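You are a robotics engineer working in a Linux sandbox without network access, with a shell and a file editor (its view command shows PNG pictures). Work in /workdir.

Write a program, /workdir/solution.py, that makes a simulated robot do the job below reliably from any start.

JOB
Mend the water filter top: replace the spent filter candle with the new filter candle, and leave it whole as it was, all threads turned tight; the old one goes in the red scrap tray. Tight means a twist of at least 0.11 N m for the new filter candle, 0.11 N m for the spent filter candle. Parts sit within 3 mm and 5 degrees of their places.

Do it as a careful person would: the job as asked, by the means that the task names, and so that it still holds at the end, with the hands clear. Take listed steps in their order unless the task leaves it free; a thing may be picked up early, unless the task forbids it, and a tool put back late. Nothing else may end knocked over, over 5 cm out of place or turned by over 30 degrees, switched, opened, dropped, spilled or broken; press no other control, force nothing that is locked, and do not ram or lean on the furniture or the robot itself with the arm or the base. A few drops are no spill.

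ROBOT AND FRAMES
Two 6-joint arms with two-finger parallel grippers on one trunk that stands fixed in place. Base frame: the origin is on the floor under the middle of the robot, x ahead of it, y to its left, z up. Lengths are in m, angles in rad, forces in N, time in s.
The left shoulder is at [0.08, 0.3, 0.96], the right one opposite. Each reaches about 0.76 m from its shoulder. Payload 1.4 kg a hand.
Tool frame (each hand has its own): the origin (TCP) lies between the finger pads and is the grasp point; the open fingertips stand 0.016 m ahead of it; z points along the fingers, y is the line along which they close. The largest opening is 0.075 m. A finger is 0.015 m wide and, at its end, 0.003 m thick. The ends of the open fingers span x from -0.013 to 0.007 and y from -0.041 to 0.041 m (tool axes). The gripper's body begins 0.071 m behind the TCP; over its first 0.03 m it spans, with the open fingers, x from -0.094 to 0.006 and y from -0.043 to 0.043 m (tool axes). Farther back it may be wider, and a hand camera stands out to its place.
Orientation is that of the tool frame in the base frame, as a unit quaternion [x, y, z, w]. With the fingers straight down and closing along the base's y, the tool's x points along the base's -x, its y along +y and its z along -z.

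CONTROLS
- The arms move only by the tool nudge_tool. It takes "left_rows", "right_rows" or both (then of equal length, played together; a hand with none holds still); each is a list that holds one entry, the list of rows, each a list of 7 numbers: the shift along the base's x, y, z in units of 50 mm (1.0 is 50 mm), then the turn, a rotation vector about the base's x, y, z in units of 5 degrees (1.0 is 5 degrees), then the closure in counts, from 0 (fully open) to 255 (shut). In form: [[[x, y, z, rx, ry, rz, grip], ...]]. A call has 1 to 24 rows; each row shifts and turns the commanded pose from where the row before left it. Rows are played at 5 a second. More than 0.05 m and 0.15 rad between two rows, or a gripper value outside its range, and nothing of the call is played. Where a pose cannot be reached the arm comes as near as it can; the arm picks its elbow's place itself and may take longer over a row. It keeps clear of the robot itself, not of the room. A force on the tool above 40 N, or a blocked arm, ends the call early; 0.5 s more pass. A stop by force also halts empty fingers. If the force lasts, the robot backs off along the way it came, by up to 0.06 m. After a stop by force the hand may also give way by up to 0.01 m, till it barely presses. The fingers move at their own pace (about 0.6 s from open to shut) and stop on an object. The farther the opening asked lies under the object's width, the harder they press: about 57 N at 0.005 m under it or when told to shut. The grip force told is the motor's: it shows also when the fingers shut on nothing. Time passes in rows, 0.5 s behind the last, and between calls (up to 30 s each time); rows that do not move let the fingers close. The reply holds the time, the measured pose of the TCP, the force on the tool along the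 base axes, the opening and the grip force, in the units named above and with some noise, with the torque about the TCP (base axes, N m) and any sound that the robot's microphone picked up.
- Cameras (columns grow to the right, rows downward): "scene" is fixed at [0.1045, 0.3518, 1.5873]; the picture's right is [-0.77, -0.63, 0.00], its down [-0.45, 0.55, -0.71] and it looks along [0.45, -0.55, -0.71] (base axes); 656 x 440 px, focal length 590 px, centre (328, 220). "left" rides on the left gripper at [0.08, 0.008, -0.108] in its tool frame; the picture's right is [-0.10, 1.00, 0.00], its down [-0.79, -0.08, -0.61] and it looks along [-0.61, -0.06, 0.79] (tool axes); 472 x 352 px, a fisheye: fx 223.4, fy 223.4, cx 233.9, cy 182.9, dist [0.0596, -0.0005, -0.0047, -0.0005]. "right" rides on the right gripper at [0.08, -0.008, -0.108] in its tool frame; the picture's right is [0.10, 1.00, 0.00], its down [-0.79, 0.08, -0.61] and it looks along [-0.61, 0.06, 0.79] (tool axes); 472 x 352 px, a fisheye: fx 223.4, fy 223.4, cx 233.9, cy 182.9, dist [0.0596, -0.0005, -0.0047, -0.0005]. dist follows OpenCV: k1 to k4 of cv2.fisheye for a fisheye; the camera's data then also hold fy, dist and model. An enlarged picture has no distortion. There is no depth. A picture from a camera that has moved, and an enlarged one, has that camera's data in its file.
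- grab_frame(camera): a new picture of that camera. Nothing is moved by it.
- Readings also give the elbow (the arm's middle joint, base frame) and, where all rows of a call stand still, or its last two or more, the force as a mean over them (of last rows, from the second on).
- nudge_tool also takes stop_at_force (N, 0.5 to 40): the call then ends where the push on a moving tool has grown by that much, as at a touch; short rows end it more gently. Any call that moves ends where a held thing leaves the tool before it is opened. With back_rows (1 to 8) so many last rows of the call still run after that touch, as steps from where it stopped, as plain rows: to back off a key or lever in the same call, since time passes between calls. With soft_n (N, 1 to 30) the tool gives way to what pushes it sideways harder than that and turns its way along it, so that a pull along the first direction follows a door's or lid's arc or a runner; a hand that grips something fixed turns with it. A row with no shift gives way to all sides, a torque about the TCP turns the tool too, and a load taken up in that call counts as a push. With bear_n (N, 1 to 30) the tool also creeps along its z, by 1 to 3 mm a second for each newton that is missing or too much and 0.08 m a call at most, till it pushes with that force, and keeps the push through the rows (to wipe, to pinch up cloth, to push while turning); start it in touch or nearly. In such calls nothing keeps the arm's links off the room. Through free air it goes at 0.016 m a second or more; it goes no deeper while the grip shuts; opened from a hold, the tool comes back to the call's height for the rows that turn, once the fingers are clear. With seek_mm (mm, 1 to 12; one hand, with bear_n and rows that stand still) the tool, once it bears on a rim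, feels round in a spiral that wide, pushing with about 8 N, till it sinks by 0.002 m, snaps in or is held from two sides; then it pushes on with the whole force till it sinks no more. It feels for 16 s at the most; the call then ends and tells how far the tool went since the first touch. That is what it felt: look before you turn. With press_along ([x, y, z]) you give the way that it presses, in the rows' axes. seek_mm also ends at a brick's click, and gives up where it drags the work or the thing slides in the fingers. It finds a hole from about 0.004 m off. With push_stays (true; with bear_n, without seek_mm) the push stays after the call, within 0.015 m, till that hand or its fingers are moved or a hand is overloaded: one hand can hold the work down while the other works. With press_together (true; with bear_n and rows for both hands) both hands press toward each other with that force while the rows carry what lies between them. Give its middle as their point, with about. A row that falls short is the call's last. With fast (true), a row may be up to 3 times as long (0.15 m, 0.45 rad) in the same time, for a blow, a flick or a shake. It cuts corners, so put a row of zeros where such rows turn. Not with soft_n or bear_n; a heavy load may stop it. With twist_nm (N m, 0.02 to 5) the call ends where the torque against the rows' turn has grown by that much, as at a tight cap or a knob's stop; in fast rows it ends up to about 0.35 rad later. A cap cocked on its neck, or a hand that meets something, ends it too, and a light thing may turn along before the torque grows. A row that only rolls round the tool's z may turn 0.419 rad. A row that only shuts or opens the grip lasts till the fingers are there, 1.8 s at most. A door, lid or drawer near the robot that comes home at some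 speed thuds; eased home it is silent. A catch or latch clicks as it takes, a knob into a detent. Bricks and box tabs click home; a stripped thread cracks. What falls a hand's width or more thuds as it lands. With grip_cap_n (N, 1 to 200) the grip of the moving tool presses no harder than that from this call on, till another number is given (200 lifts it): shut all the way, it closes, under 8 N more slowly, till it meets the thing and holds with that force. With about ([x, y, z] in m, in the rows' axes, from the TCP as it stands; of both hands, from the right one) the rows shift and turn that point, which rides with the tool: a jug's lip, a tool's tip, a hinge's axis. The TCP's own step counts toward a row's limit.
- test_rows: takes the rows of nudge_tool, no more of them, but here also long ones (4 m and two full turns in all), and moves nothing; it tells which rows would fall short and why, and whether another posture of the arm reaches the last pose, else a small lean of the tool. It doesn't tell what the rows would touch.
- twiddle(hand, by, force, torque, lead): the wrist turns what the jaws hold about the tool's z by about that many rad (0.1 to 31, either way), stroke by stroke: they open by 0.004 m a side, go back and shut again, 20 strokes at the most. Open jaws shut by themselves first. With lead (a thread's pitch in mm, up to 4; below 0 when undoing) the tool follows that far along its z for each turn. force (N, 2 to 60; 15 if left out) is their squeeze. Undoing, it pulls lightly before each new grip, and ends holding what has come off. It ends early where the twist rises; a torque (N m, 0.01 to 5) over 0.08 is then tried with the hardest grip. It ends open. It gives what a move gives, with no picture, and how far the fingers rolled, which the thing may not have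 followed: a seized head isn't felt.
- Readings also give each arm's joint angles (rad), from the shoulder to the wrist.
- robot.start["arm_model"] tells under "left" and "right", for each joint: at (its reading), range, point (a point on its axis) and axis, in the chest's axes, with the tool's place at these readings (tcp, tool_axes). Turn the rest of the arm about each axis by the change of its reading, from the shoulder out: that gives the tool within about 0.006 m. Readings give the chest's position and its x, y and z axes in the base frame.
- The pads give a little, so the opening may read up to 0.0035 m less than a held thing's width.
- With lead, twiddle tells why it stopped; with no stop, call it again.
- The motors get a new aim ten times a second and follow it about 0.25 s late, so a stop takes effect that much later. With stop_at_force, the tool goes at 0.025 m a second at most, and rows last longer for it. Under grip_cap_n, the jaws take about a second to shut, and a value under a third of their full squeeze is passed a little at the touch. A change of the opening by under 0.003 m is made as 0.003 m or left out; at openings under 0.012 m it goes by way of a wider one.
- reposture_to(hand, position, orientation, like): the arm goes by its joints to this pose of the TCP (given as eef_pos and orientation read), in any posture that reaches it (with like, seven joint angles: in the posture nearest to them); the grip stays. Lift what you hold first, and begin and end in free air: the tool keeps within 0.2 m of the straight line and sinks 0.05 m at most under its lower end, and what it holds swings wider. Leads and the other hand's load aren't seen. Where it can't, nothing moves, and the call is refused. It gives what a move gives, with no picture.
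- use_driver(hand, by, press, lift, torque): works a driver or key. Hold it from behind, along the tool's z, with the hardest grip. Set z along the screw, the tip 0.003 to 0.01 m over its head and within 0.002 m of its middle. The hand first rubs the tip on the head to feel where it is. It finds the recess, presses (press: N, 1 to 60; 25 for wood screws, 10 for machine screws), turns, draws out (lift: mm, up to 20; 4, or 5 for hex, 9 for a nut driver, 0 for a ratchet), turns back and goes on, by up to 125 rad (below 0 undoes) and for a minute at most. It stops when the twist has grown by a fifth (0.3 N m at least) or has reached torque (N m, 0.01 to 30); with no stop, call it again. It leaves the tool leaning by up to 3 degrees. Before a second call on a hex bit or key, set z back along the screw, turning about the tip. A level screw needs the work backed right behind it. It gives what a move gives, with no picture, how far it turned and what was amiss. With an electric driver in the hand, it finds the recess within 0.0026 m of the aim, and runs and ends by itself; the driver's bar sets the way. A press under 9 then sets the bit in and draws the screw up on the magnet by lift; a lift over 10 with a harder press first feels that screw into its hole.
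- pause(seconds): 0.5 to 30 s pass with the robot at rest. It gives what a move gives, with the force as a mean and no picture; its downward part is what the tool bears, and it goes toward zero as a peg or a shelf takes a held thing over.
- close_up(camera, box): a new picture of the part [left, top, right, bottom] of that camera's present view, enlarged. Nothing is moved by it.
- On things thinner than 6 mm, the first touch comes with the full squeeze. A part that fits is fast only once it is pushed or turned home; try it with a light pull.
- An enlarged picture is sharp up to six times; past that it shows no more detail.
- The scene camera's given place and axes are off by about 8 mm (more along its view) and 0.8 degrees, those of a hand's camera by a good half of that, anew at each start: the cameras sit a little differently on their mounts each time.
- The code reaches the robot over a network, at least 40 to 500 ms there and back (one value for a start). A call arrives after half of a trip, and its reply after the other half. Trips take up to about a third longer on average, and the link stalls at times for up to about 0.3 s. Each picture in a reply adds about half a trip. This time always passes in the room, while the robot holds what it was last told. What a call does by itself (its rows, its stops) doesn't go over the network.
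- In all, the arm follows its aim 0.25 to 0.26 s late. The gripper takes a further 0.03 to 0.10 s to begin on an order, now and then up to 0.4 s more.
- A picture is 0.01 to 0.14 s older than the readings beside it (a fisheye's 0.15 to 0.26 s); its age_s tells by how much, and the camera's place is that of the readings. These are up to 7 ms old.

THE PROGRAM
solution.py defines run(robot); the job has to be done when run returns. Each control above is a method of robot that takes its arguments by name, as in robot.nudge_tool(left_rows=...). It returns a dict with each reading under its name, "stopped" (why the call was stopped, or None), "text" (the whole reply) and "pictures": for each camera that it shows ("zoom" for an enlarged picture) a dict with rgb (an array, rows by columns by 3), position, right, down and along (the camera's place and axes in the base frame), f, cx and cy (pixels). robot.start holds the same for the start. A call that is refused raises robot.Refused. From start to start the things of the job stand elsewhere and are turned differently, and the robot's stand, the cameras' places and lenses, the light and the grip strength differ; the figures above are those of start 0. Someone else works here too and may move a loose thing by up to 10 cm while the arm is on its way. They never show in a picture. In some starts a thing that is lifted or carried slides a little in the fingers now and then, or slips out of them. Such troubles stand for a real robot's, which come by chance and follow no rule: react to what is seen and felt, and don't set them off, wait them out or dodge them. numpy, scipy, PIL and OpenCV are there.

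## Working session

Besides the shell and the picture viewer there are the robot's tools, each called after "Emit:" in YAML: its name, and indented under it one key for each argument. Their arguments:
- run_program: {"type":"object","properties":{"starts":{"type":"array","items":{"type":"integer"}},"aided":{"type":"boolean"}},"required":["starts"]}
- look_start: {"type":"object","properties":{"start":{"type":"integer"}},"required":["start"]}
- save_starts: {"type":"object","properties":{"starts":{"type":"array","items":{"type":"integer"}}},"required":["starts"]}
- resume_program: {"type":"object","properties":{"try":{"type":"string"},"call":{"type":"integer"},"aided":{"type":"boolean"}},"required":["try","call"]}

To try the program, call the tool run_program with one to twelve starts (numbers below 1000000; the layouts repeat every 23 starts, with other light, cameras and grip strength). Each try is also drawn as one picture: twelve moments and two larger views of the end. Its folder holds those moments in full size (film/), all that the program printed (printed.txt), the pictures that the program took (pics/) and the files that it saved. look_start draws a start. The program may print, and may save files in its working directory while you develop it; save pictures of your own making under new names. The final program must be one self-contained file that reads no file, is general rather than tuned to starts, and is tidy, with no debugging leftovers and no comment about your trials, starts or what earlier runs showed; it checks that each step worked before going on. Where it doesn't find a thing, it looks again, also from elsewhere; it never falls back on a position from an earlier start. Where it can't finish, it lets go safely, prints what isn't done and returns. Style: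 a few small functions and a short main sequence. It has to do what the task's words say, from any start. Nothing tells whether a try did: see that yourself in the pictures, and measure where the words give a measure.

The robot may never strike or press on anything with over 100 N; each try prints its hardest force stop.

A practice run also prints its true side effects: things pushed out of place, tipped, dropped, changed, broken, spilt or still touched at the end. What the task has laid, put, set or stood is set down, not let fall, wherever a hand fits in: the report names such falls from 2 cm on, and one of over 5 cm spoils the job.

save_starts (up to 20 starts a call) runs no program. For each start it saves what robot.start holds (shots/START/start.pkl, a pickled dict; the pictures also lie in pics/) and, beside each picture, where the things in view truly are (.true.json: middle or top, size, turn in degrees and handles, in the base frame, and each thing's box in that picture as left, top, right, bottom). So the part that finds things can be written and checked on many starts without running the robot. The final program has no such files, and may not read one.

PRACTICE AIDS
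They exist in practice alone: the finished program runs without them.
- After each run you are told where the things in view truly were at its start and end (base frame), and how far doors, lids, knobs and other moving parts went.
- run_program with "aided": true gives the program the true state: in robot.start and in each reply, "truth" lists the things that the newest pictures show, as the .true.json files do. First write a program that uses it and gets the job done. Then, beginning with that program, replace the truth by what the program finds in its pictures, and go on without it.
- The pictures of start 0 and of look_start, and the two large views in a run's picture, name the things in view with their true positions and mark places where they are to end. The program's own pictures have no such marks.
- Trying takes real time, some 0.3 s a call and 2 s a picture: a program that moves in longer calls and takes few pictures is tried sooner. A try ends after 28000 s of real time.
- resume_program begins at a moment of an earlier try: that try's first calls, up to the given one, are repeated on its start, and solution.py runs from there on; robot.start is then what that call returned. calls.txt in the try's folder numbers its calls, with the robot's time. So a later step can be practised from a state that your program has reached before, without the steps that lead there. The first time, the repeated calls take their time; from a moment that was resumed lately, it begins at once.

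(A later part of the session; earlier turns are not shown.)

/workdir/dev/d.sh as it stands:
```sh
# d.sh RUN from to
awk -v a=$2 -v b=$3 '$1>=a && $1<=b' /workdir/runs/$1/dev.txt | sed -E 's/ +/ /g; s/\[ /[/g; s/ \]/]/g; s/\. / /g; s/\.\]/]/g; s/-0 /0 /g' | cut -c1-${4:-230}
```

```bash
cd /workdir; python3 - <<'E'
import pickle,numpy as np
L=pickle.load(open('runs/012_start25/log.pkl','rb'))
for i in (14,15,18,19,22):
    n,kw,rep,t=L[i]
    print(i,n,{k:(len(v[0]) if 'rows' in k else v) for k,v in kw.items()})
    print(rep['text'][:900]); 
    if i==18: print(np.round(kw['right_rows'][0],2))
E
```

```text
14 nudge_tool {'right_rows': 11}
time_s: 20.5
left_eef_pos: [0.2669, 0.0607, 1.0214]
left_orientation: [0.003, 1.0, 0.002, 0.003]
left_contact_force: [-0.7, 0.6, -0.3]
left_torque: [-0.03, -0.01, -0.01]
left_finger_gap: 0.075
left_grasp_force: 0.1
left_joint angles: [0.766, 0.305, 0.0, 1.304, 1.529, 1.58, 0.761]
left_elbow: [0.132, 0.231, 1.2119]
right_eef_pos: [0.4756, 0.005, 0.9518]
right_orientation: [-0.331, 0.928, 0.044, 0.167]
right_contact_force: [0.8, 1.1, 1.1]
right_torque: [0.03, 0.03, 0.0]
right_finger_gap: 0.075
right_grasp_force: 0.1
right_joint angles: [0.642, 0.967, 0.0, 0.508, 1.319, 1.585, -0.047]
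right_elbow: [0.25, -0.1581, 1.11]
right joints allow a turn about the tool's z of: [2.094, 0.0]
chest position: [-0.0001, 0.0002, 0.9598]
chest axes: [[1.0, 0.0, 0.0], [0.0, 1.0, 0.0], [0.0, 0.0, 1.0]]
15 nudge_tool {'right_rows': 2}
time_s: 21.4
left_eef_pos: [0.2669, 0.0607, 1.0214]
left_orientation: [0.003, 1.0, 0.002, 0.003]
left_contact_force: [-0.8, -0.4, -0.1]
left_torque: [0.0, -0.02, 0.01]
left_finger_gap: 0.075
left_grasp_force: 0.1
left_joint angles: [0.766, 0.305, 0.0, 1.304, 1.529, 1.58, 0.761]
left_elbow: [0.132, 0.231, 1.2119]
right_eef_pos: [0.4749, 0.0061, 0.9486]
right_orientation: [-0.331, 0.928, 0.039, 0.165]
right_contact_force: [4.0, 4.0, 1.0]
right_torque: [-0.04, 0.04, 0.05]
right_finger_gap: 0.075
right_grasp_force: 0.0
right_joint angles: [0.648, 0.969, 0.0, 0.522, 1.312, 1.593, -0.044]
right_elbow: [0.249, -0.1569, 1.11]
right hand out of reach, approached as far as the arm can: row 1 (row 1: the arm would meet the other arm; short by 0.008 m and 0.017 rad)
right joints allow a turn about the tool's z of: [2.094, 0.0]
chest position: [-0.0001, 0.0002, 0.9598]
chest axes: [[1.0, 0.0, 0.0], [
18 nudge_tool {'right_rows': 5}
time_s: 25.9
left_eef_pos: [0.2669, 0.0607, 1.0214]
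left_orientation: [0.003, 1.0, 0.002, 0.003]
left_contact_force: [-0.5, -0.7, 0.2]
left_torque: [-0.04, 0.02, 0.01]
left_finger_gap: 0.075
left_grasp_force: 0.1
left_joint angles: [0.766, 0.305, 0.0, 1.304, 1.529, 1.58, 0.761]
left_elbow: [0.132, 0.231, 1.2119]
right_eef_pos: [0.4738, 0.005, 0.9447]
right_orientation: [-0.332, 0.929, 0.038, 0.16]
right_contact_force: [1.6, 0.8, 0.8]
right_torque: [0.0, 0.03, 0.05]
right_finger_gap: 0.075
right_grasp_force: 0.1
right_joint angles: [0.648, 0.969, 0.0, 0.534, 1.309, 1.595, -0.044]
right_elbow: [0.249, -0.1569, 1.11]
right hand out of reach, approached as far as the arm can: row 1 (row 1: the arm would meet the other arm; short by 0.028 m and 0.052 rad)
right joints allow a turn about the tool's z of: [2.094, 0.0]
chest position: [-0.0001, 0.0002, 0.9598]
chest axes: [[1.0, 0.0, 0.0], [0.0,
[[-0.42  0.35  0.    0.11 -0.15  0.61  0.  ]
 [-0.42  0.35  0.    0.11 -0.15  0.61  0.  ]
 [-0.38  0.33 -0.    0.22 -0.04  0.79  0.  ]
 [-0.38  0.33 -0.    0.22 -0.04  0.79  0.  ]
 [ 0.    0.    0.   -0.    0.    0.    0.  ]]
19 nudge_tool {'right_rows': 2}
time_s: 26.7
left_eef_pos: [0.2669, 0.0607, 1.0214]
left_orientation: [0.003, 1.0, 0.002, 0.003]
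left_contact_force: [-0.2, -0.6, 0.6]
left_torque: [-0.01, 0.02, 0.0]
left_finger_gap: 0.075
left_grasp_force: 0.1
left_joint angles: [0.766, 0.305, 0.0, 1.304, 1.529, 1.58, 0.761]
left_elbow: [0.132, 0.231, 1.2119]
right_eef_pos: [0.4738, 0.0051, 0.9447]
right_orientation: [-0.332, 0.929, 0.038, 0.16]
right_contact_force: [1.5, 0.5, 0.2]
right_torque: [-0.03, 0.03, 0.03]
right_finger_gap: 0.075
right_grasp_force: 0.0
right_joint angles: [0.648, 0.969, 0.0, 0.536, 1.309, 1.595, -0.044]
right_elbow: [0.249, -0.1569, 1.11]
right hand out of reach, approached as far as the arm can: row 1 (row 1: the arm would meet the other arm; short by 0.037 m and 0.07 rad)
right joints allow a turn about the tool's z of: [2.094, 0.0]
chest position: [-0.0001, 0.0002, 0.9598]
chest axes: [[1.0, 0.0, 0.0], [0.0
22 nudge_tool {'right_rows': 11}
time_s: 29.8
left_eef_pos: [0.2669, 0.0607, 1.0214]
left_orientation: [0.003, 1.0, 0.002, 0.003]
left_contact_force: [-0.2, 0.2, 0.6]
left_torque: [0.01, 0.0, 0.0]
left_finger_gap: 0.075
left_grasp_force: 0.1
left_joint angles: [0.766, 0.305, 0.0, 1.304, 1.529, 1.58, 0.761]
left_elbow: [0.132, 0.231, 1.2119]
right_eef_pos: [0.5295, -0.1808, 0.9947]
right_orientation: [-0.152, 0.976, 0.007, 0.153]
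right_contact_force: [-1.8, 0.0, -0.8]
right_torque: [0.04, -0.11, -0.02]
right_finger_gap: 0.075
right_grasp_force: 0.1
right_joint angles: [0.26, 0.93, 0.0, 0.389, 1.517, 1.59, -0.052]
right_elbow: [0.2839, -0.2401, 1.1181]
right hand out of reach, approached as far as the arm can: row 6 (row 6: joint 4 at its end (1 is at the shoulder); short by 0.01 m and 0.017 rad)
right joints allow a turn about the tool's z of: [2.094, -1.92]
chest position: [-0.0001, 0.0002, 0.9598]
chest axes: [[1.0, -0
```

```bash
cd /workdir; python3 - <<'E'
import pickle,numpy as np
for s in range(23,35):
    L=pickle.load(open(f'runs/012_start{s}/log.pkl','rb'))
    r=L[0][2]
    print(s,'L',r['left_eef_pos'],'R',r['right_eef_pos'])
    for i,(n,kw,rep,t) in enumerate(L):
        for l in rep.get('text','').split('\n'):
            if 'out of reach' in l or 'stopped' in l: print('   ',i,l[:170])
E
```

```text
23 L [0.305, 0.2999, 1.0201] R [0.2617, -0.2941, 1.0215]
    182 right hand out of reach, approached as far as the arm can: row 2 (row 2: joint 4 at its end (1 is at the shoulder); short by 0.022 m and 0.035 rad)
    199 right hand out of reach, approached as far as the arm can: row 9 (row 9: joint 6 at its end (1 is at the shoulder); short by 0.002 m and 0.07 rad)
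24 L [0.2677, 0.0582, 1.0219] R [0.3257, -0.2836, 1.0229]
    15 right hand out of reach, approached as far as the arm can: row 1 (row 1: the arm would meet the other arm; short by 0.012 m and 0.035 rad)
    176 right hand out of reach, approached as far as the arm can: row 1 (row 1: the arm would meet the other arm; short by 0.014 m and 0.035 rad)
    179 right hand out of reach, approached as far as the arm can: row 1 (row 1: the arm would meet the other arm; short by 0.025 m and 0.017 rad)
    193 right hand out of reach, approached as far as the arm can: row 1 (row 1: the arm would meet the other arm; short by 0.009 m and 0.017 rad)
    210 right hand out of reach, approached as far as the arm can: row 1 (row 1: the arm would meet the other arm; short by 0.009 m and 0.017 rad)
25 L [0.2668, 0.0607, 1.0214] R [0.2199, -0.4997, 1.0222]
    15 right hand out of reach, approached as far as the arm can: row 1 (row 1: the arm would meet the other arm; short by 0.008 m and 0.017 rad)
    18 right hand out of reach, approached as far as the arm can: row 1 (row 1: the arm would meet the other arm; short by 0.028 m and 0.052 rad)
    19 right hand out of reach, approached as far as the arm can: row 1 (row 1: the arm would meet the other arm; short by 0.037 m and 0.07 rad)
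    22 right hand out of reach, approached as far as the arm can: row 6 (row 6: joint 4 at its end (1 is at the shoulder); short by 0.01 m and 0.017 rad)
    31 right hand out of reach, approached as far as the arm can: row 1 (row 1: joint 4 at its end (1 is at the shoulder); short by 0.016 m and 0.035 rad)
    45 right hand out of reach, approached as far as the arm can: row 2 (row 2: joint 4 at its end (1 is at the shoulder); short by 0.018 m and 0.052 rad)
    129 stopped in row 11 (right hand): the force on the tool passed its limit at 44 N (the readings are from after the stop); the commanded pose is now the measured one
    219 right hand out of reach, approached as far as the arm can: row 9 (row 9: the arm would meet the other arm; short by 0.005 m and 0.017 rad)
    220 right hand out of reach, approached as far as the arm can: row 1 (row 1: the arm would meet the other arm; short by 0.019 m and 0.07 rad)
    223 right hand out of reach, approached as far as the arm can: row 1 (row 1: the arm would meet the other arm; short by 0.04 m and 0.14 rad)
    224 right hand out of reach, approached as far as the arm can: row 1 (row 1: the arm would meet the other arm; short by 0.022 m and 0.035 rad)
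    230 right hand out of reach, approached as far as the arm can: row 2 (row 2: the arm can't take that pose from this posture; short by 0.008 m and 0.017 rad)
    236 right hand out of reach, approached as far as the arm can: row 2 (row 2: joint 4 at its end (1 is at the shoulder); short by 0.038 m and 0.105 rad)
    238 right hand out of reach, approached as far as the arm can: row 1 (row 1: joint 4 at its end (1 is at the shoulder); short by 0.02 m and 0.017 rad)
    268 right hand out of reach, approached as far as the arm can: row 5 (row 5: joint 4 at its end (1 is at the shoulder); short by 0.01 m and 0.035 rad)
26 L [0.3059, 0.2978, 1.0214] R [0.275, -0.2818, 1.0219]
27 L [0.306, 0.3005, 1.0195] R [0.2422, -0.3089, 1.0212]
    487 right hand out of reach, approached as far as the arm can: row 8 (row 8: the arm can't take that pose from this posture; short by 0.007 m and 0.017 rad)
    537 right hand out of reach, approached as far as the arm can: row 5 (row 5: joint 4 at its end (1 is at the shoulder); short by 0.009 m and 0.052 rad)
    550 right hand out of reach, approached as far as the arm can: row 2 (row 2: joint 4 at its end (1 is at the shoulder); short by 0.034 m and 0.035 rad)
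    552 right hand out of reach, approached as far as the arm can: row 1 (row 1: joint 4 at its end (1 is at the shoulder); short by 0.026 m and 0.035 rad)
    557 right hand out of reach, approached as far as the arm can: row 2 (row 2: joint 4 at its end (1 is at the shoulder); short by 0.01 m and 0.035 rad)
28 L [0.305, 0.2977, 1.0209] R [0.2759, -0.2812, 1.0217]
29 L [0.3051, 0.3001, 1.0212] R [0.2776, -0.2796, 1.0221]
    42 right hand out of reach, approached as far as the arm can: row 9 (row 9: the arm can't take that pose from this posture; short by 0.012 m and 0.017 rad)
    57 right hand out of reach, approached as far as the arm can: row 1 (row 1: joint 4 at its end (1 is at the shoulder); short by 0.032 m and 0.017 rad)
    95 right hand out of reach, approached as far as the arm can: row 8 (row 8: joint 4 at its end (1 is at the shoulder); short by 0.006 m and 0.122 rad)
    103 right hand out of reach, approached as far as the arm can: row 3 (row 3: joint 4 at its end (1 is at the shoulder); short by 0.004 m and 0.07 rad)
    104 right hand out of reach, approached as far as the arm can: row 2 (row 2: the arm can't take that pose from this posture; short by 0.024 m and 0.087 rad)
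    112 right hand out of reach, approached as far as the arm can: row 6 (row 6: joint 4 at its end (1 is at the shoulder); short by 0.006 m and 0.017 rad)
30 L [0.3056, 0.2976, 1.0217] R [0.2874, -0.2709, 1.0226]
    253 stopped in row 4 (right hand): the held thing left the tool; the commanded pose is now the measured one
31 L [0.3058, 0.2979, 1.0224] R [0.3164, -0.3981, 1.0228]
32 L [0.306, 0.3002, 1.0214] R [0.2761, -0.2805, 1.022]
33 L [0.3054, 0.2984, 1.0212] R [0.3056, -0.3078, 1.0221]
34 L [0.3054, 0.2975, 1.0214] R [0.2383, -0.312, 1.0218]
```

```bash
cd /workdir; for s in 27 29 30 31 32 34; do echo == $s; cat runs/012_start$s/printed.txt | cut -c1-200; done; bash dev/d.sh 012_start29 30 110 220
```

```text
== 27
refit: the candle cage does not go down
refit: the candle cage has not stayed where it was put
refit: the candle cage is not to be found
Not done: the candle cage is not to be found
calls 577 pictures 57 time 903.3 real 2425
== 29
lift_out: the lid has not stayed where it was put
lift_out: the lid is not where it was
lift_out: the lid is not where it was
Not done: the lid is not where it was
calls 132 pictures 27 time 199.7 real 435
== 30
screw_in: stopped in row 4 (right hand): the held thing left the tool; the commanded pose is now the measured one
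screw_in: the new candle is not to be found
screw_in: the new candle is not to be found
Not done: the new candle is not to be found
calls 294 pictures 46 time 450.3 real 1168
== 31
screw_in: the new candle is not where it was
screw_in: the new candle is not where it was
screw_in: the new candle is not where it was
Not done: the new candle is not where it was
calls 262 pictures 41 time 389.3 real 947
== 32
refit: the strainer dish does not sit right
refit: the lid does not sit right
refit: the lid does not sit right
refit: the lid does not sit right
Not done: the lid does not sit right
calls 1111 pictures 119 time 1391.3 real 3674
== 34
screw_in: the new candle is not where it was
calls 465 pictures 61 time 748.9 real 1756
35 53 lift_out.take.pick SEE lid 0.92 [-0.8 -198.8 142.5] tilt [-0.1 -0.6] T[0 -200 142] y-90 t0 T[0 -200 61] y-90 t0
41 62 lift_out.take.pick GRIP at [-4.8 -197.5 167.2] miss [-0.6 -1.1 0.7] e [-0.2 0.2 -0.6 0.7 0 -0.1] F [2.4 -0.8 -0.1] Tz -0.03 g25.4 off [0.5 0 -0.8]
46 70 lift_out.set_aside.hover.travel MOVE short [16.7 -18.6 -93.2] [-3.9 -3.3 -0.1] room 0.82 at [-159.4 -518.2 152.8] miss [16.6 -18.6 -93.2] e [0 3.9 14.9 -23.9 0.2 0.1] F [2.4 -2.8 -0.6] Tz 0.01 g25.4
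48 71 lift_out.set_aside.hover.check_hold SEE lid 0.90 [-157.8 -519.9 128.4] tilt [2.9 -3.4] T[-161 -515 123] y-132 t6 
53 78 lift_out.set_aside.set_down.lower MOVE short [21.8 -26.6 -75.7] [-5.2 -4.5 -0.2] room 0.81 at [-164.9 -510.3 126.6] miss [21.8 -26.6 -75.7] e [-0.2 5.3 8.3 -20.4 0 -0] F [1.4 -1 -1.5] Tz 0.01 g25.4
54 80 lift_out.set_aside.set_down.lower PUSH 2 at [-175 -502.4 103.6] miss [32 -34.4 -68.6] e [0.1 7.4 3.1 -19.2 0 -0] F [2.9 -3.1 -1.6] Tz 0.0 g25.4
55 81 lift_out.set_aside.set_down.lower RELAX [-187.9 -488.4 219.4] T[-190 -485 191] y-133 t12
56 83 lift_out.set_aside.set_down.let_go !! None ['heard: thud, thud']
57 84 lift_out.set_aside.set_down.let_go MOVE short [-1.1 1 41.5] [0.4 0.4 0] room -0.10 at [-186.8 -489.5 222.9] miss [-2.8 3 39] e [0 -5.3 0.3 0.1 0 0.1] F [1.1 -1.3 1.5] Tz 0.04 g50.2
59 85 lift_out.set_aside.set_down SEE lid 0.21 [-186.9 -486.6 197.1] tilt [7.7 -6.4] T[-617 -489 -722] y-170 t0 
61 88 back_off.let_go MOVE short [-10.2 14.2 9.2] [6.8 5.3 0.1] room -0.11 at [-176.7 -503.7 258.7] miss [-12 16.3 6.6] e [0 -2.5 2.7 2.8 -0.5 0] F [-1.2 0.4 -1.4] Tz 0.01 g63.4
62 90 lift_out.take.find.travel MOVE short [-2.2 -1 12] [0.2 -0.4 -0] room 0.16 at [-225.4 -451.8 331.6] miss [-2.2 -1 12] e [-0.5 1.6 -5.3 3.7 -0.5 -0.3] F [1.4 -1.9 1.4] Tz 0.0 g63.4
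63 92 lift_out.take.find MOVE short [-3.7 3.8 17.7] [-1.3 -1.5 -0.2] room 0.16 at [-218.4 -451.7 326] miss [-3.7 3.8 17.7] e [-0.1 -1.5 -1.7 1.3 -0.1 0.2] F [-1.8 1.3 -0.9] Tz 0.06 g63.4
65 93 lift_out.take.find SEE lid 0.26 [-166.6 -498.3 195.7] tilt [-0.9 0.3] T[-617 -489 -722] y-170 t0 
65 93 lift_out.take.find SEE lid 0.50 [-70.5 -643 196.8] tilt [0.1 -0.3] T[-617 -489 -722] y-170 t0 
69 99 lift_out.take.find SEE lid 0.23 [-179.6 -504 195.4] tilt [-0.5 -1.7] T[-617 -489 -722] y-170 t0 
69 99 lift_out.take.find SEE lid 0.32 [-89.5 -563.2 198.4] tilt [-3.2 3.1] T[-617 -489 -722] y-170 t0 
73 105 lift_out.take.find SEE lid 0.29 [-198.4 -508.6 192.5] tilt [0.2 0.1] T[-617 -489 -722] y-170 t0 
73 105 lift_out.take.find SEE lid 0.49 [-138 -599.8 197.8] tilt [1.5 3] T[-617 -489 -722] y-170 t0 
77 111 lift_out.take.find SEE lid 0.26 [-204.9 -497 196.1] tilt [-1 -0.8] T[-617 -489 -722] y-170 t0 
77 111 lift_out.take.find SEE lid 0.56 [-156.5 -627 204] tilt [-0.9 1.6] T[-617 -489 -722] y-170 t0 
79 115 lift_out.take.find.find MOVE short [-0.2 2.8 14] [-1.2 -1.2 -0.4] room 0.24 at [-197.8 -569.8 323.5] miss [-0.2 2.8 14] e [0.1 -0.8 -1.3 0.6 0.1 0.6] F [2.4 -3.1 2.4] Tz 0.05 g63.4
81 117 lift_out.take.find.find SEE lid 0.23 [-138.9 -619.9 203.3] tilt [-0.6 2.1] T[-617 -489 -722] y-170 t0 
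81 117 lift_out.take.find.find SEE lid 0.55 [-18.8 -750.3 197.5] tilt [-0.1 1.2] T[-617 -489 -722] y-170 t0 
85 122 lift_out.take.find.find SEE lid 0.43 [-151.8 -645.9 203] tilt [-0.2 2.9] T[-617 -489 -722] y-170 t0 
85 122 lift_out.take.find.find SEE lid 0.53 [-43.2 -746.9 206.5] tilt [-2.4 -0.5] T[-617 -489 -722] y-170 t0 
89 128 lift_out.take.find.find SEE lid 0.43 [-136.5 -629.6 208.1] tilt [0.4 1.3] T[-617 -489 -722] y-170 t0 
89 128 lift_out.take.find.find SEE lid 0.46 [-16.8 -692.2 202.6] tilt [-2.9 -1] T[-617 -489 -722] y-170 t0 
93 135 lift_out.take.find.find SEE lid 0.35 [-144.3 -642 197.2] tilt [-0.1 0.6] T[-617 -489 -722] y-170 t0 
93 135 lift_out.take.find.find SEE lid 0.57 [-44.7 -774.5 203] tilt [-0.9 3.2] T[-617 -489 -722] y-170 t0 
99 151 lift_out.take.pick.travel MOVE short [134.3 -236.2 48.2] [5 -5.3 24.5] room -2.74 at [-181.2 -535.8 220.3] miss [1.4 -24.8 25.1] e [2.3 5.7 -14.1 8.3 18.7 36.5] F [-0.6 1.8 -1.5] Tz 0.01 g51.3
101 152 lift_out.take.pick SEE lid 0.38 [-35.8 -772 201.3] tilt [-0.3 0.2] T[-617 -489 -722] y-170 t0 
103 156 back_off.let_go MOVE short [8.5 -9 13.6] [-3.2 2.6 -7] room -0.07 at [-189.6 -526.9 251.8] miss [6.7 -7.1 11.9] e [1.7 1.3 -4.6 0.5 6.4 6.5] F [1.9 -2.5 0.8] Tz 0.0 g64.3
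104 157 lift_out.take.find.travel MOVE short [51.7 -135.7 50.9] [-28.6 -18.1 14.3] room 0.01 at [-169.6 -560.6 253.2] miss [51.7 -135.7 50.9] e [-6 3.2 1.2 -39.9 -11.9 -16.2] F [-1.2 1.6 0.8] Tz -0.03 g64.3
105 159 lift_out.take.find MOVE short [70.9 -108.3 76.2] [-22.9 -19 9.5] room -0.07 at [-175.8 -581.8 229.1] miss [69.6 -106.4 74.9] e [-2.8 7.9 -14.6 -27.3 -9.4 -7.8] F [2.9 -3.2 1.7] Tz 0.0 g64.3
107 160 lift_out.take.find SEE lid 0.53 [-45.1 -783.6 203.1] tilt [1.2 -2.5] T[-617 -489 -722] y-170 t0 
107 160 lift_out.take.find SEE lid 0.53 [-45.1 -783.6 203.1] tilt [1.2 -2.5] T[-617 -489 -722] y-170 t0 
108 163 lift_out.take.find.travel MOVE short [96.3 -101.9 57.6] [-26.8 -14.3 12] room 0.00 at [-221.5 -689.4 239] miss [96.3 -101.9 57.6] e [0.8 27.9 -40.9 -17.7 -10.1 -4.8] F [1.4 -2 0.7] Tz -0.04 g64.3
109 165 lift_out.take.find MOVE short [97.4 -128.2 50.8] [-5.2 -2.1 12.3] room -0.49 at [-195.3 -677.5 254.6] miss [84.1 -105.8 42] e [-0.4 28.3 -38.9 -19.1 -9.7 -8] F [-1.9 1.4 -0.4] Tz -0.01 g64.3
```

```bash
cd /workdir; python3 - <<'E'
import pickle,numpy as np
np.set_printoptions(precision=3,suppress=True,linewidth=200)
L=pickle.load(open(f'runs/012_start29/log.pkl','rb'))
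m=L[0][2]['arm_model']['right']
for k,v in m.items(): print(k,v)
for s,idx in ((29,(41,42,43)),(23,(181,182,198,199)),(27,(486,487)),(25,(21,22))):
  L=pickle.load(open(f'runs/012_start{s}/log.pkl','rb'))
  for i in idx:
    n,kw,rep,t=L[i]
    print(s,i,n,rep.get('right_eef_pos'),rep.get('right_joint angles'))
    if 'out of reach' in rep['text']:
        print([l for l in rep['text'].split('\n') if 'out of reach' in l]); print(np.round(kw['right_rows'][0],2)[:12])
E
```

```text
at [0.07435, -0.02915, 0.0, 1.68634, 1.48109, 1.56539, 0.07435]
range [[-2.58309, 3.01942], [-1.53589, 2.05949], [0.0, 0.0], [0.03491, 3.05433], [-1.53589, 1.53589], [0.03491, 3.10669], [-2.05949, 2.05949]]
point [[0.06, -0.3, -0.0409], [0.0799, -0.2985, 0.0], [0.0799, -0.2985, 0.0], [0.0723, -0.2991, 0.2639], [0.3208, -0.2805, 0.3025], [0.3605, -0.2776, 0.2287], [0.3212, -0.2804, 0.1932]]
axis [[0.0, 0.0, 1.0], [-0.0743, 0.9972, 0.0], [0.0, 0.0, 0.0], [-0.0743, 0.9972, 0.0], [-0.0743, 0.9972, 0.0], [-0.9972, -0.0743, -0.0033], [0.0029, 0.0056, -1.0]]
slides [False, False, False, False, False, False, False]
tcp [0.2776, -0.2796, 0.0621]
tool_axes [[-1.0, -0.0001, -0.0029], [-0.0001, 1.0, 0.0056], [0.0029, 0.0056, -1.0]]
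29 41 nudge_tool [0.5447, -0.3573, 0.9125] [-0.124, 0.721, 0.0, 1.11, 0.958, 1.55, -0.003]
29 42 nudge_tool [0.407, -0.6878, 0.956] [-0.843, 1.042, 0.0, 0.346, 1.398, 1.562, -0.002]
["right hand out of reach, approached as far as the arm can: row 9 (row 9: the arm can't take that pose from this posture; short by 0.012 m and 0.017 rad)"]
[[  0.01  -0.06   0.67   0.04   0.22  -0.06 255.  ]
 [ -0.39  -0.87   0.15  -0.17  -0.21  -1.1  255.  ]
 [ -0.36  -0.84  -0.    -0.02  -0.    -1.06 255.  ]
 [ -0.36  -0.84  -0.    -0.02  -0.    -1.06 255.  ]
 [ -0.33  -0.86  -0.14   0.09   0.21  -1.06 255.  ]
 [ -0.36  -0.84  -0.    -0.02  -0.    -1.06 255.  ]
 [ -0.36  -0.84  -0.    -0.02  -0.    -1.06 255.  ]
 [ -0.36  -0.84  -0.     0.01  -0.02  -1.15 255.  ]
 [ -0.37  -0.84  -0.01  -0.04  -0.02  -1.06 255.  ]
 [ -0.     0.    -0.56  -0.15  -0.13   0.   255.  ]
 [ -0.     0.    -0.74   0.     0.     0.   255.  ]
 [ -0.02   0.03  -0.52   0.13   0.11   0.   255.  ]]
29 43 nudge_tool [0.4011, -0.6902, 0.9458] [-0.853, 0.948, 0.0, 0.572, 1.267, 1.567, 0.0]
23 181 nudge_tool [0.5094, -0.2723, 0.8417] [0.012, 1.061, 0.0, 0.784, 1.506, 1.7, 1.522]
23 182 nudge_tool [0.5143, -0.2806, 0.8864] [0.007, 0.96, 0.0, 0.78, 1.529, 1.735, 1.517]
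['right hand out of reach, approached as far as the arm can: row 2 (row 2: joint 4 at its end (1 is at the shoulder); short by 0.022 m and 0.035 rad)']
[[  0.2   -0.22   0.74  -0.37  -0.97  -0.   210.8 ]
 [  0.2   -0.22   0.74  -0.37  -0.97  -0.   210.8 ]
 [ -0.12   0.04   0.76   0.21  -0.72   0.09 210.8 ]
 [  0.08  -0.1   -0.13  -0.19   0.18   1.62 210.8 ]
 [ -0.    -0.     0.02   0.17   0.11   1.62 210.8 ]
 [ -0.    -0.05   0.01   0.05   0.09   1.62 210.8 ]
 [  0.    -0.05   0.01   0.08   0.08   1.62 210.8 ]
 [  0.    -0.05   0.01   0.12   0.07   1.62 210.8 ]
 [  0.    -0.05   0.01   0.15   0.05   1.62 210.8 ]
 [  0.    -0.05   0.01   0.18   0.03   1.62 210.8 ]
 [  0.01  -0.03   0.07   0.08  -0.2    0.81 210.8 ]
 [  0.01  -0.03   0.07   0.08  -0.2    0.81 210.8 ]]
23 198 nudge_tool [0.4352, -0.2902, 0.9361] [-0.019, 0.386, 0.0, 1.518, 1.199, 1.728, 1.466]
23 199 nudge_tool [0.4399, -0.2923, 0.9342] [-0.04, 0.436, 0.0, 1.457, 1.344, 1.667, 2.042]
['right hand out of reach, approached as far as the arm can: row 9 (row 9: joint 6 at its end (1 is at the shoulder); short by 0.002 m and 0.07 rad)']
[[  0.08  -0.06   0.15   0.14  -0.23  -0.88 166.6 ]
 [ -0.17  -0.1   -0.01  -0.2    0.47  -1.34 166.6 ]
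 [  0.06   0.01  -0.39   0.17   0.65  -0.79 166.6 ]
 [  0.01   0.02   0.02   0.1   -0.01  -0.79 166.6 ]
 [  0.01   0.02   0.02   0.1   -0.01  -0.79 166.6 ]
 [  0.01   0.02   0.02   0.1   -0.01  -0.79 166.6 ]
 [  0.01   0.02   0.02   0.1   -0.01  -0.79 166.6 ]
 [  0.02   0.02   0.02   0.1   -0.01  -0.79 166.6 ]
 [  0.02   0.02   0.02   0.1   -0.01  -0.79 166.6 ]
 [  0.02   0.02   0.02   0.1   -0.01  -0.79 166.6 ]
 [  0.02   0.02   0.02   0.1   -0.01  -0.79 166.6 ]
 [  0.02   0.02   0.02   0.1   -0.01  -0.79 166.6 ]]
27 486 nudge_tool [0.4033, -0.3532, 0.8386] [-0.145, 0.323, 0.0, 2.026, 0.501, 1.587, -0.007]
27 487 nudge_tool [0.5653, -0.3657, 0.9751] [-0.12, 1.004, 0.0, 0.339, 1.445, 1.597, 0.002]
["right hand out of reach, approached as far as the arm can: row 8 (row 8: the arm can't take that pose from this posture; short by 0.007 m and 0.017 rad)"]
[[  0.09  -0.01   0.53  -0.02  -0.13   0.01 255.  ]
 [  0.09  -0.01   0.53  -0.02  -0.13   0.01 255.  ]
 [ -0.     0.     0.94  -0.    -0.    -0.   255.  ]
 [ -0.     0.     0.94  -0.    -0.    -0.   255.  ]
 [  0.88  -0.02  -0.11   0.04   0.15   0.01 255.  ]
 [  0.86  -0.07  -0.02  -0.02  -0.01   0.05 255.  ]
 [  0.86  -0.07  -0.02  -0.02  -0.01   0.05 255.  ]
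 [  0.8   -0.06  -0.07  -0.14  -1.05   0.05 255.  ]
 [  0.1   -0.01  -0.71   0.07   0.57  -0.   255.  ]
 [  0.     0.     0.     0.     0.     0.   255.  ]]
25 21 grab_frame None None
25 22 nudge_tool [0.5295, -0.1808, 0.9947] [0.26, 0.93, 0.0, 0.389, 1.517, 1.59, -0.052]
['right hand out of reach, approached as far as the arm can: row 6 (row 6: joint 4 at its end (1 is at the shoulder); short by 0.01 m and 0.017 rad)']
[[ 0.27 -0.86  0.18 -0.07  0.02 -1.2   0.  ]
 [ 0.12 -0.56  0.06 -0.19  0.22 -0.63  0.  ]
 [ 0.12 -0.56  0.06 -0.19  0.22 -0.63  0.  ]
 [ 0.12 -0.71  0.19  0.28  0.37 -0.81  0.  ]
 [ 0.23 -0.82  0.2  -0.17  0.02 -0.63  0.  ]
 [ 0.22 -0.34  0.32  0.18 -0.3  -0.5   0.  ]
 [ 0.22 -0.34  0.32  0.18 -0.3  -0.5   0.  ]
 [ 0.21 -0.81  0.21 -0.05  0.1  -1.    0.  ]
 [ 0.33 -0.78 -0.36 -0.33  0.9  -1.    0.  ]
 [ 0.23 -0.81  0.23 -0.04  0.1  -1.    0.  ]
 [ 0.    0.    0.   -0.    0.    0.    0.  ]]
```

```bash
cd /workdir; bash dev/d.sh 012_start31 215 262 220; echo; bash dev/d.sh 012_start34 215 262 220
```

```text
217 331 screw_in.hand_over.fetch.find SEE new can 0.94 [-10.9 301.3 27.7] tilt az75 el-4 T[-10 302 27] y-5 t95 
221 338 screw_in.hand_over.fetch.pick SEE new can 0.70 [-13.5 301.9 26] tilt az75 el-3 T[-10 302 27] y-5 t95 
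225 344 screw_in.hand_over.fetch.pick GRIP at [-13.6 299.9 32.8] miss [-0.6 -0.3 0.5] e [0 -0.2 0.1 0 -0.4 -0] F [-2.6 0.9 -0.3] Tz 0.03 g51.2 off [0.4 0 0.4]
230 353 screw_in.hand_over.check_hold SEE new can 0.70 [-70.3 140.2 210.5] tilt az-89 el50 T[-69 144 205] y141 t42 
237 361 screw_in.hand_over.pick SEE new can 0.40 [-70.6 150.3 205] tilt az-95 el58 T[-69 144 206] y141 t42 
243 368 screw_in.hand_over.check_hold SEE new can 0.61 [-65.8 136.8 212.3] tilt az-89 el50 T[-65 141 208] y142 t42 
249 375 screw_in.hand_over.pick SEE new can 0.36 [-65.5 148.5 205] tilt az-92 el57 T[-65 141 207] y142 t42 
255 382 screw_in.hand_over.check_hold SEE new can 0.64 [-67.9 136.9 214] tilt az-90 el50 T[-69 140 210] y140 t42 
261 389 screw_in.hand_over.pick SEE new can 0.42 [-68.1 143 219.5] tilt az-103 el54 T[-69 140 209] y140 t42 

220 375 screw_in.hand_over.check_hold SEE new can 0.61 [-20.7 89.9 209.1] tilt az-90 el50 T[-21 94 204] y174 t42 
226 383 screw_in.hand_over.pick SEE new can 0.54 [-27 94.9 210.4] tilt az-92 el47 T[-21 94 206] y174 t42 
229 386 screw_in.hand_over.pick SEE new can 0.57 [-29.3 96.4 211.5] tilt az-92 el47 T[-20 94 206] y174 t42 
235 395 screw_in.hand_over.pick GRIP at [-33.3 77.7 227.3] miss [-0.4 0.3 2.1] e [0.1 0 -0.4 0.5 -0.2 -0.1] F [-0.5 0.7 -0.2] Tz -0.07 g49.8 off [-0.1 0 -1.3]
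243 409 screw_in.follow_chamber.find SEE chamber 0.71 [-1.8 -195.6 58.9] tilt [-0.5 0.4] T[-5 -199 61] y-89 t0 
247 414 screw_in.start_thread.line_up.hover.check_hold SEE new can 0.67 [4.3 -195.7 141.3] tilt [-0.9 0.1] T[5 -197 139] y156 t3 T[-5 -199 61] y-89 t0
247 414 screw_in.start_thread.line_up SEE chamber 0.63 [-4.1 -196.8 61.4] tilt [1.6 0] T[-5 -199 61] y-89 t0 
250 417 screw_in.start_thread.line_up.hover.check_hold SEE new can 0.60 [-5.1 -197.5 66.2] tilt [-0.3 0.1] T[-5 -197 64] y156 t3 T[-5 -199 61] y-89 t0
250 417 screw_in.start_thread.line_up SEE chamber 0.51 [-4.9 -198.3 60.8] tilt [1.7 0.6] T[-5 -199 61] y-89 t0 
256 426 screw_in.start_thread.lower PUSH 2 at [-16.1 -198.5 81.1] miss [2.9 -0.4 -4.6] e [-0.1 0.9 -0.1 -1 -0.1 0.1] F [-0.8 -0.3 8.2] Tz 0.01 g49.8
257 427 screw_in.start_thread.lower RELAX [-15.9 -198.5 82] T[-9 -199 57] y156 t4
258 430 screw_in.start_thread.twist PUSH 5 at [-5.5 -193.2 78.6] miss [-1.1 0.8 -0.1] e [-0.1 -0.3 0.6 -0.2 -0.7 0.5] F [0.1 0.1 4.3] Tz 0.06 g49.8
259 432 screw_in.start_thread.comes_off RELAX [-5.2 -193.1 79.4] T[-5 -200 54] y67 t0
260 433 screw_in.start_thread.comes_off PUSH at [-8.1 -192.8 81.1] miss [2.9 -0.3 10.4] e [0 -1.1 -0.9 1.1 0 0.1] F [-0.8 -0.4 -8.3] Tz 0.02 g49.8
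261 434 screw_in.tighten.regrip RELAX [-8.1 -192.5 80.5] T[-7 -200 54] y67 t1
```

```bash
cd /workdir; cat dev/fv.py; bash dev/d.sh 012_start30 215 294 220
```

```text
exec(open('/workdir/dev/lib.py').read())
# fv.py RUN cols size index...
ALL={t.name:t for t in(LID,DISH,CAGE,CHAMBER,SPENT,FRESH,TRAY)}
ims=[]; cols=int(sys.argv[1]); size=int(sys.argv[2])
for a in sys.argv[3:]:
    if 'start' in a:
        run='/workdir/runs/'+a; V=views(run); F=pickle.load(open(run+'/extra.pkl','rb'))['fits']; continue
    i=int(a.rstrip('f')); v=V[i]; last={}
    for f in F:
        if f[0]==i: last[f[1]]=f
    v.tag='%d '%i+' '.join('%.2f'%f[3] for f in last.values())
    if a.endswith('f') or not last: ims.append(cv2.resize(show(v,[(ALL[n],f[2]) for n,f in last.items()],crop=False),(size*4//3,size),interpolation=cv2.INTER_AREA))
    else:
        for n,f in last.items():
            v.usable=np.unpackbits(f[5])[:v.usable.size].reshape(v.usable.shape); ims.append(show(v,[(ALL[n],f[2])],size=size))
grid(ims,cols,'/workdir/tmp/a.png')
215 328 screw_in.hand_over.pick SEE new can 0.55 [7.2 39.7 215.9] tilt az-106 el42 T[20 39 207] y-26 t41 
218 331 screw_in.hand_over.pick SEE new can 0.47 [8.4 43.5 213.4] tilt az-98 el41 T[20 39 207] y-26 t41 
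223 338 screw_in.hand_over.pick GRIP at [1.7 22.2 228.2] miss [0.1 1.6 0.9] e [0.2 -0.1 -0.1 -0.1 0.1 0.3] F [-1.8 -1.6 0.4] Tz -0.01 g51.0 off [-0.5 0 0.6]
231 351 screw_in.follow_chamber.find SEE chamber 0.69 [-4.2 -193.6 60.9] tilt [-0.2 0.9] T[-6 -200 61] y-89 t0 
234 354 screw_in.start_thread.line_up.hover.check_hold SEE new can 0.57 [1.3 -195.9 135.1] tilt [0.5 0.7] T[3 -201 132] y-42 t11 T[-6 -200 61] y-89 t0
234 354 screw_in.start_thread.line_up SEE chamber 0.70 [-7.6 -193.2 61.6] tilt [0.8 1.5] T[-6 -200 61] y-89 t0 
239 359 screw_in.start_thread.line_up.hover.check_hold SEE new can 0.49 [-8.8 -194.8 66.8] tilt [-0.3 0.7] T[-5 -197 62] y-41 t10 T[-6 -200 61] y-89 t0
239 359 screw_in.start_thread.line_up SEE chamber 0.51 [-8 -195.2 62.9] tilt [1.1 0.4] T[-6 -200 61] y-89 t0 
244 365 screw_in.start_thread.lower PUSH 2 at [-19.4 -196.3 87.7] miss [0.6 0.5 -4.7] e [0 0.7 0.4 -1.2 -0.1 0] F [-1 0 3.2] Tz 0.0 g50.7
245 366 screw_in.start_thread.lower RELAX [-18.5 -197 89] T[-6 -199 56] y-41 t11
246 370 screw_in.start_thread.twist PUSH 5 at [-11.1 -186.7 83.1] miss [1.8 0.7 1.9] e [-0.1 -0.5 0.2 -0.3 -0.2 0.4] F [-1.6 0.3 1.9] Tz 0.05 g50.7
247 371 screw_in.start_thread.comes_off RELAX [-10.1 -187.4 83.9] T[-6 -202 55] y-132 t12
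248 372 screw_in.start_thread.comes_off PUSH at [-8.4 -187.6 96.9] miss [-1.7 0.2 -1] e [0.1 0.1 0.2 0.2 0 -0] F [0.1 0.3 -3.2] Tz 0.04 g50.7
252 378 screw_in.start_thread.line_up.hover.check_hold SEE new can 0.56 [-8.3 -192.8 142.3] tilt [1.3 1.2] T[-7 -199 140] y-42 t12 T[-6 -200 61] y-89 t0
252 378 screw_in.start_thread.line_up SEE chamber 0.65 [-7.4 -192.5 61.5] tilt [1.1 1.2] T[-6 -200 61] y-89 t0 
253 381 screw_in.start_thread.line_up.hover.travel !! stopped in row 4 (right hand): the held thing left the tool; the commanded pose is now the measured one []
261 390 screw_in.hand_over.fetch.find SEE new can 0.29 [-11.9 344.5 27.9] tilt az178 el-4 T[38 -193 47] y-41 t54 
261 390 screw_in.hand_over.fetch.find SEE new can 0.33 [39.5 178.4 30] tilt az64 el-3 T[38 -193 47] y-41 t54 
265 398 screw_in.hand_over.fetch.find SEE new can 0.41 [-10 318.1 28.1] tilt az178 el-5 T[38 -193 47] y-41 t54 
265 398 screw_in.hand_over.fetch.find SEE new can 0.45 [170.1 168.2 31.1] tilt az-23 el-4 T[38 -193 47] y-41 t54 
269 406 screw_in.hand_over.fetch.find SEE new can 0.28 [-12.8 343.4 30.3] tilt az170 el-4 T[38 -193 47] y-41 t54 
269 406 screw_in.hand_over.fetch.find SEE new can 0.41 [99.6 464.1 26.2] tilt az-93 el-7 T[38 -193 47] y-41 t54 
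273 414 screw_in.hand_over.fetch.find SEE new can 0.27 [16.5 322.2 28] tilt az87 el-4 T[38 -193 47] y-41 t54 
273 414 screw_in.hand_over.fetch.find SEE new can 0.37 [-123.9 254.5 31.2] tilt az17 el-4 T[38 -193 47] y-41 t54 
281 426 screw_in.hand_over.fetch.find SEE new can 0.29 [-10.1 331.1 25.6] tilt az177 el-6 T[38 -193 47] y-41 t54 
281 426 screw_in.hand_over.fetch.find SEE new can 0.34 [74.8 447.6 23.4] tilt az-81 el-6 T[38 -193 47] y-41 t54 
285 434 screw_in.hand_over.fetch.find SEE new can 0.39 [-10.7 330.2 25.4] tilt az178 el-4 T[38 -193 47] y-41 t54 
285 434 screw_in.hand_over.fetch.find SEE new can 0.43 [171.9 168.5 28.9] tilt az-25 el-5 T[38 -193 47] y-41 t54 
289 442 screw_in.hand_over.fetch.find SEE new can 0.26 [28.4 331.3 30.8] tilt az108 el-4 T[38 -193 47] y-41 t54 
289 442 screw_in.hand_over.fetch.find SEE new can 0.41 [146 210 30] tilt az-92 el-3 T[38 -193 47] y-41 t54 
293 450 screw_in.hand_over.fetch.find SEE new can 0.27 [13.6 319.8 26.6] tilt az-74 el-4 T[38 -193 47] y-41 t54 
293 450 screw_in.hand_over.fetch.find SEE new can 0.41 [-126.5 255.7 36.5] tilt az1 el-5 T[38 -193 47] y-41 t54 
```

```bash
cd /workdir; python3 dev/fv.py 3 440 012_start31 230 237 237f 012_start34 226 229 012_start30 215 218 218f 234
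```

```text
(no output)
```

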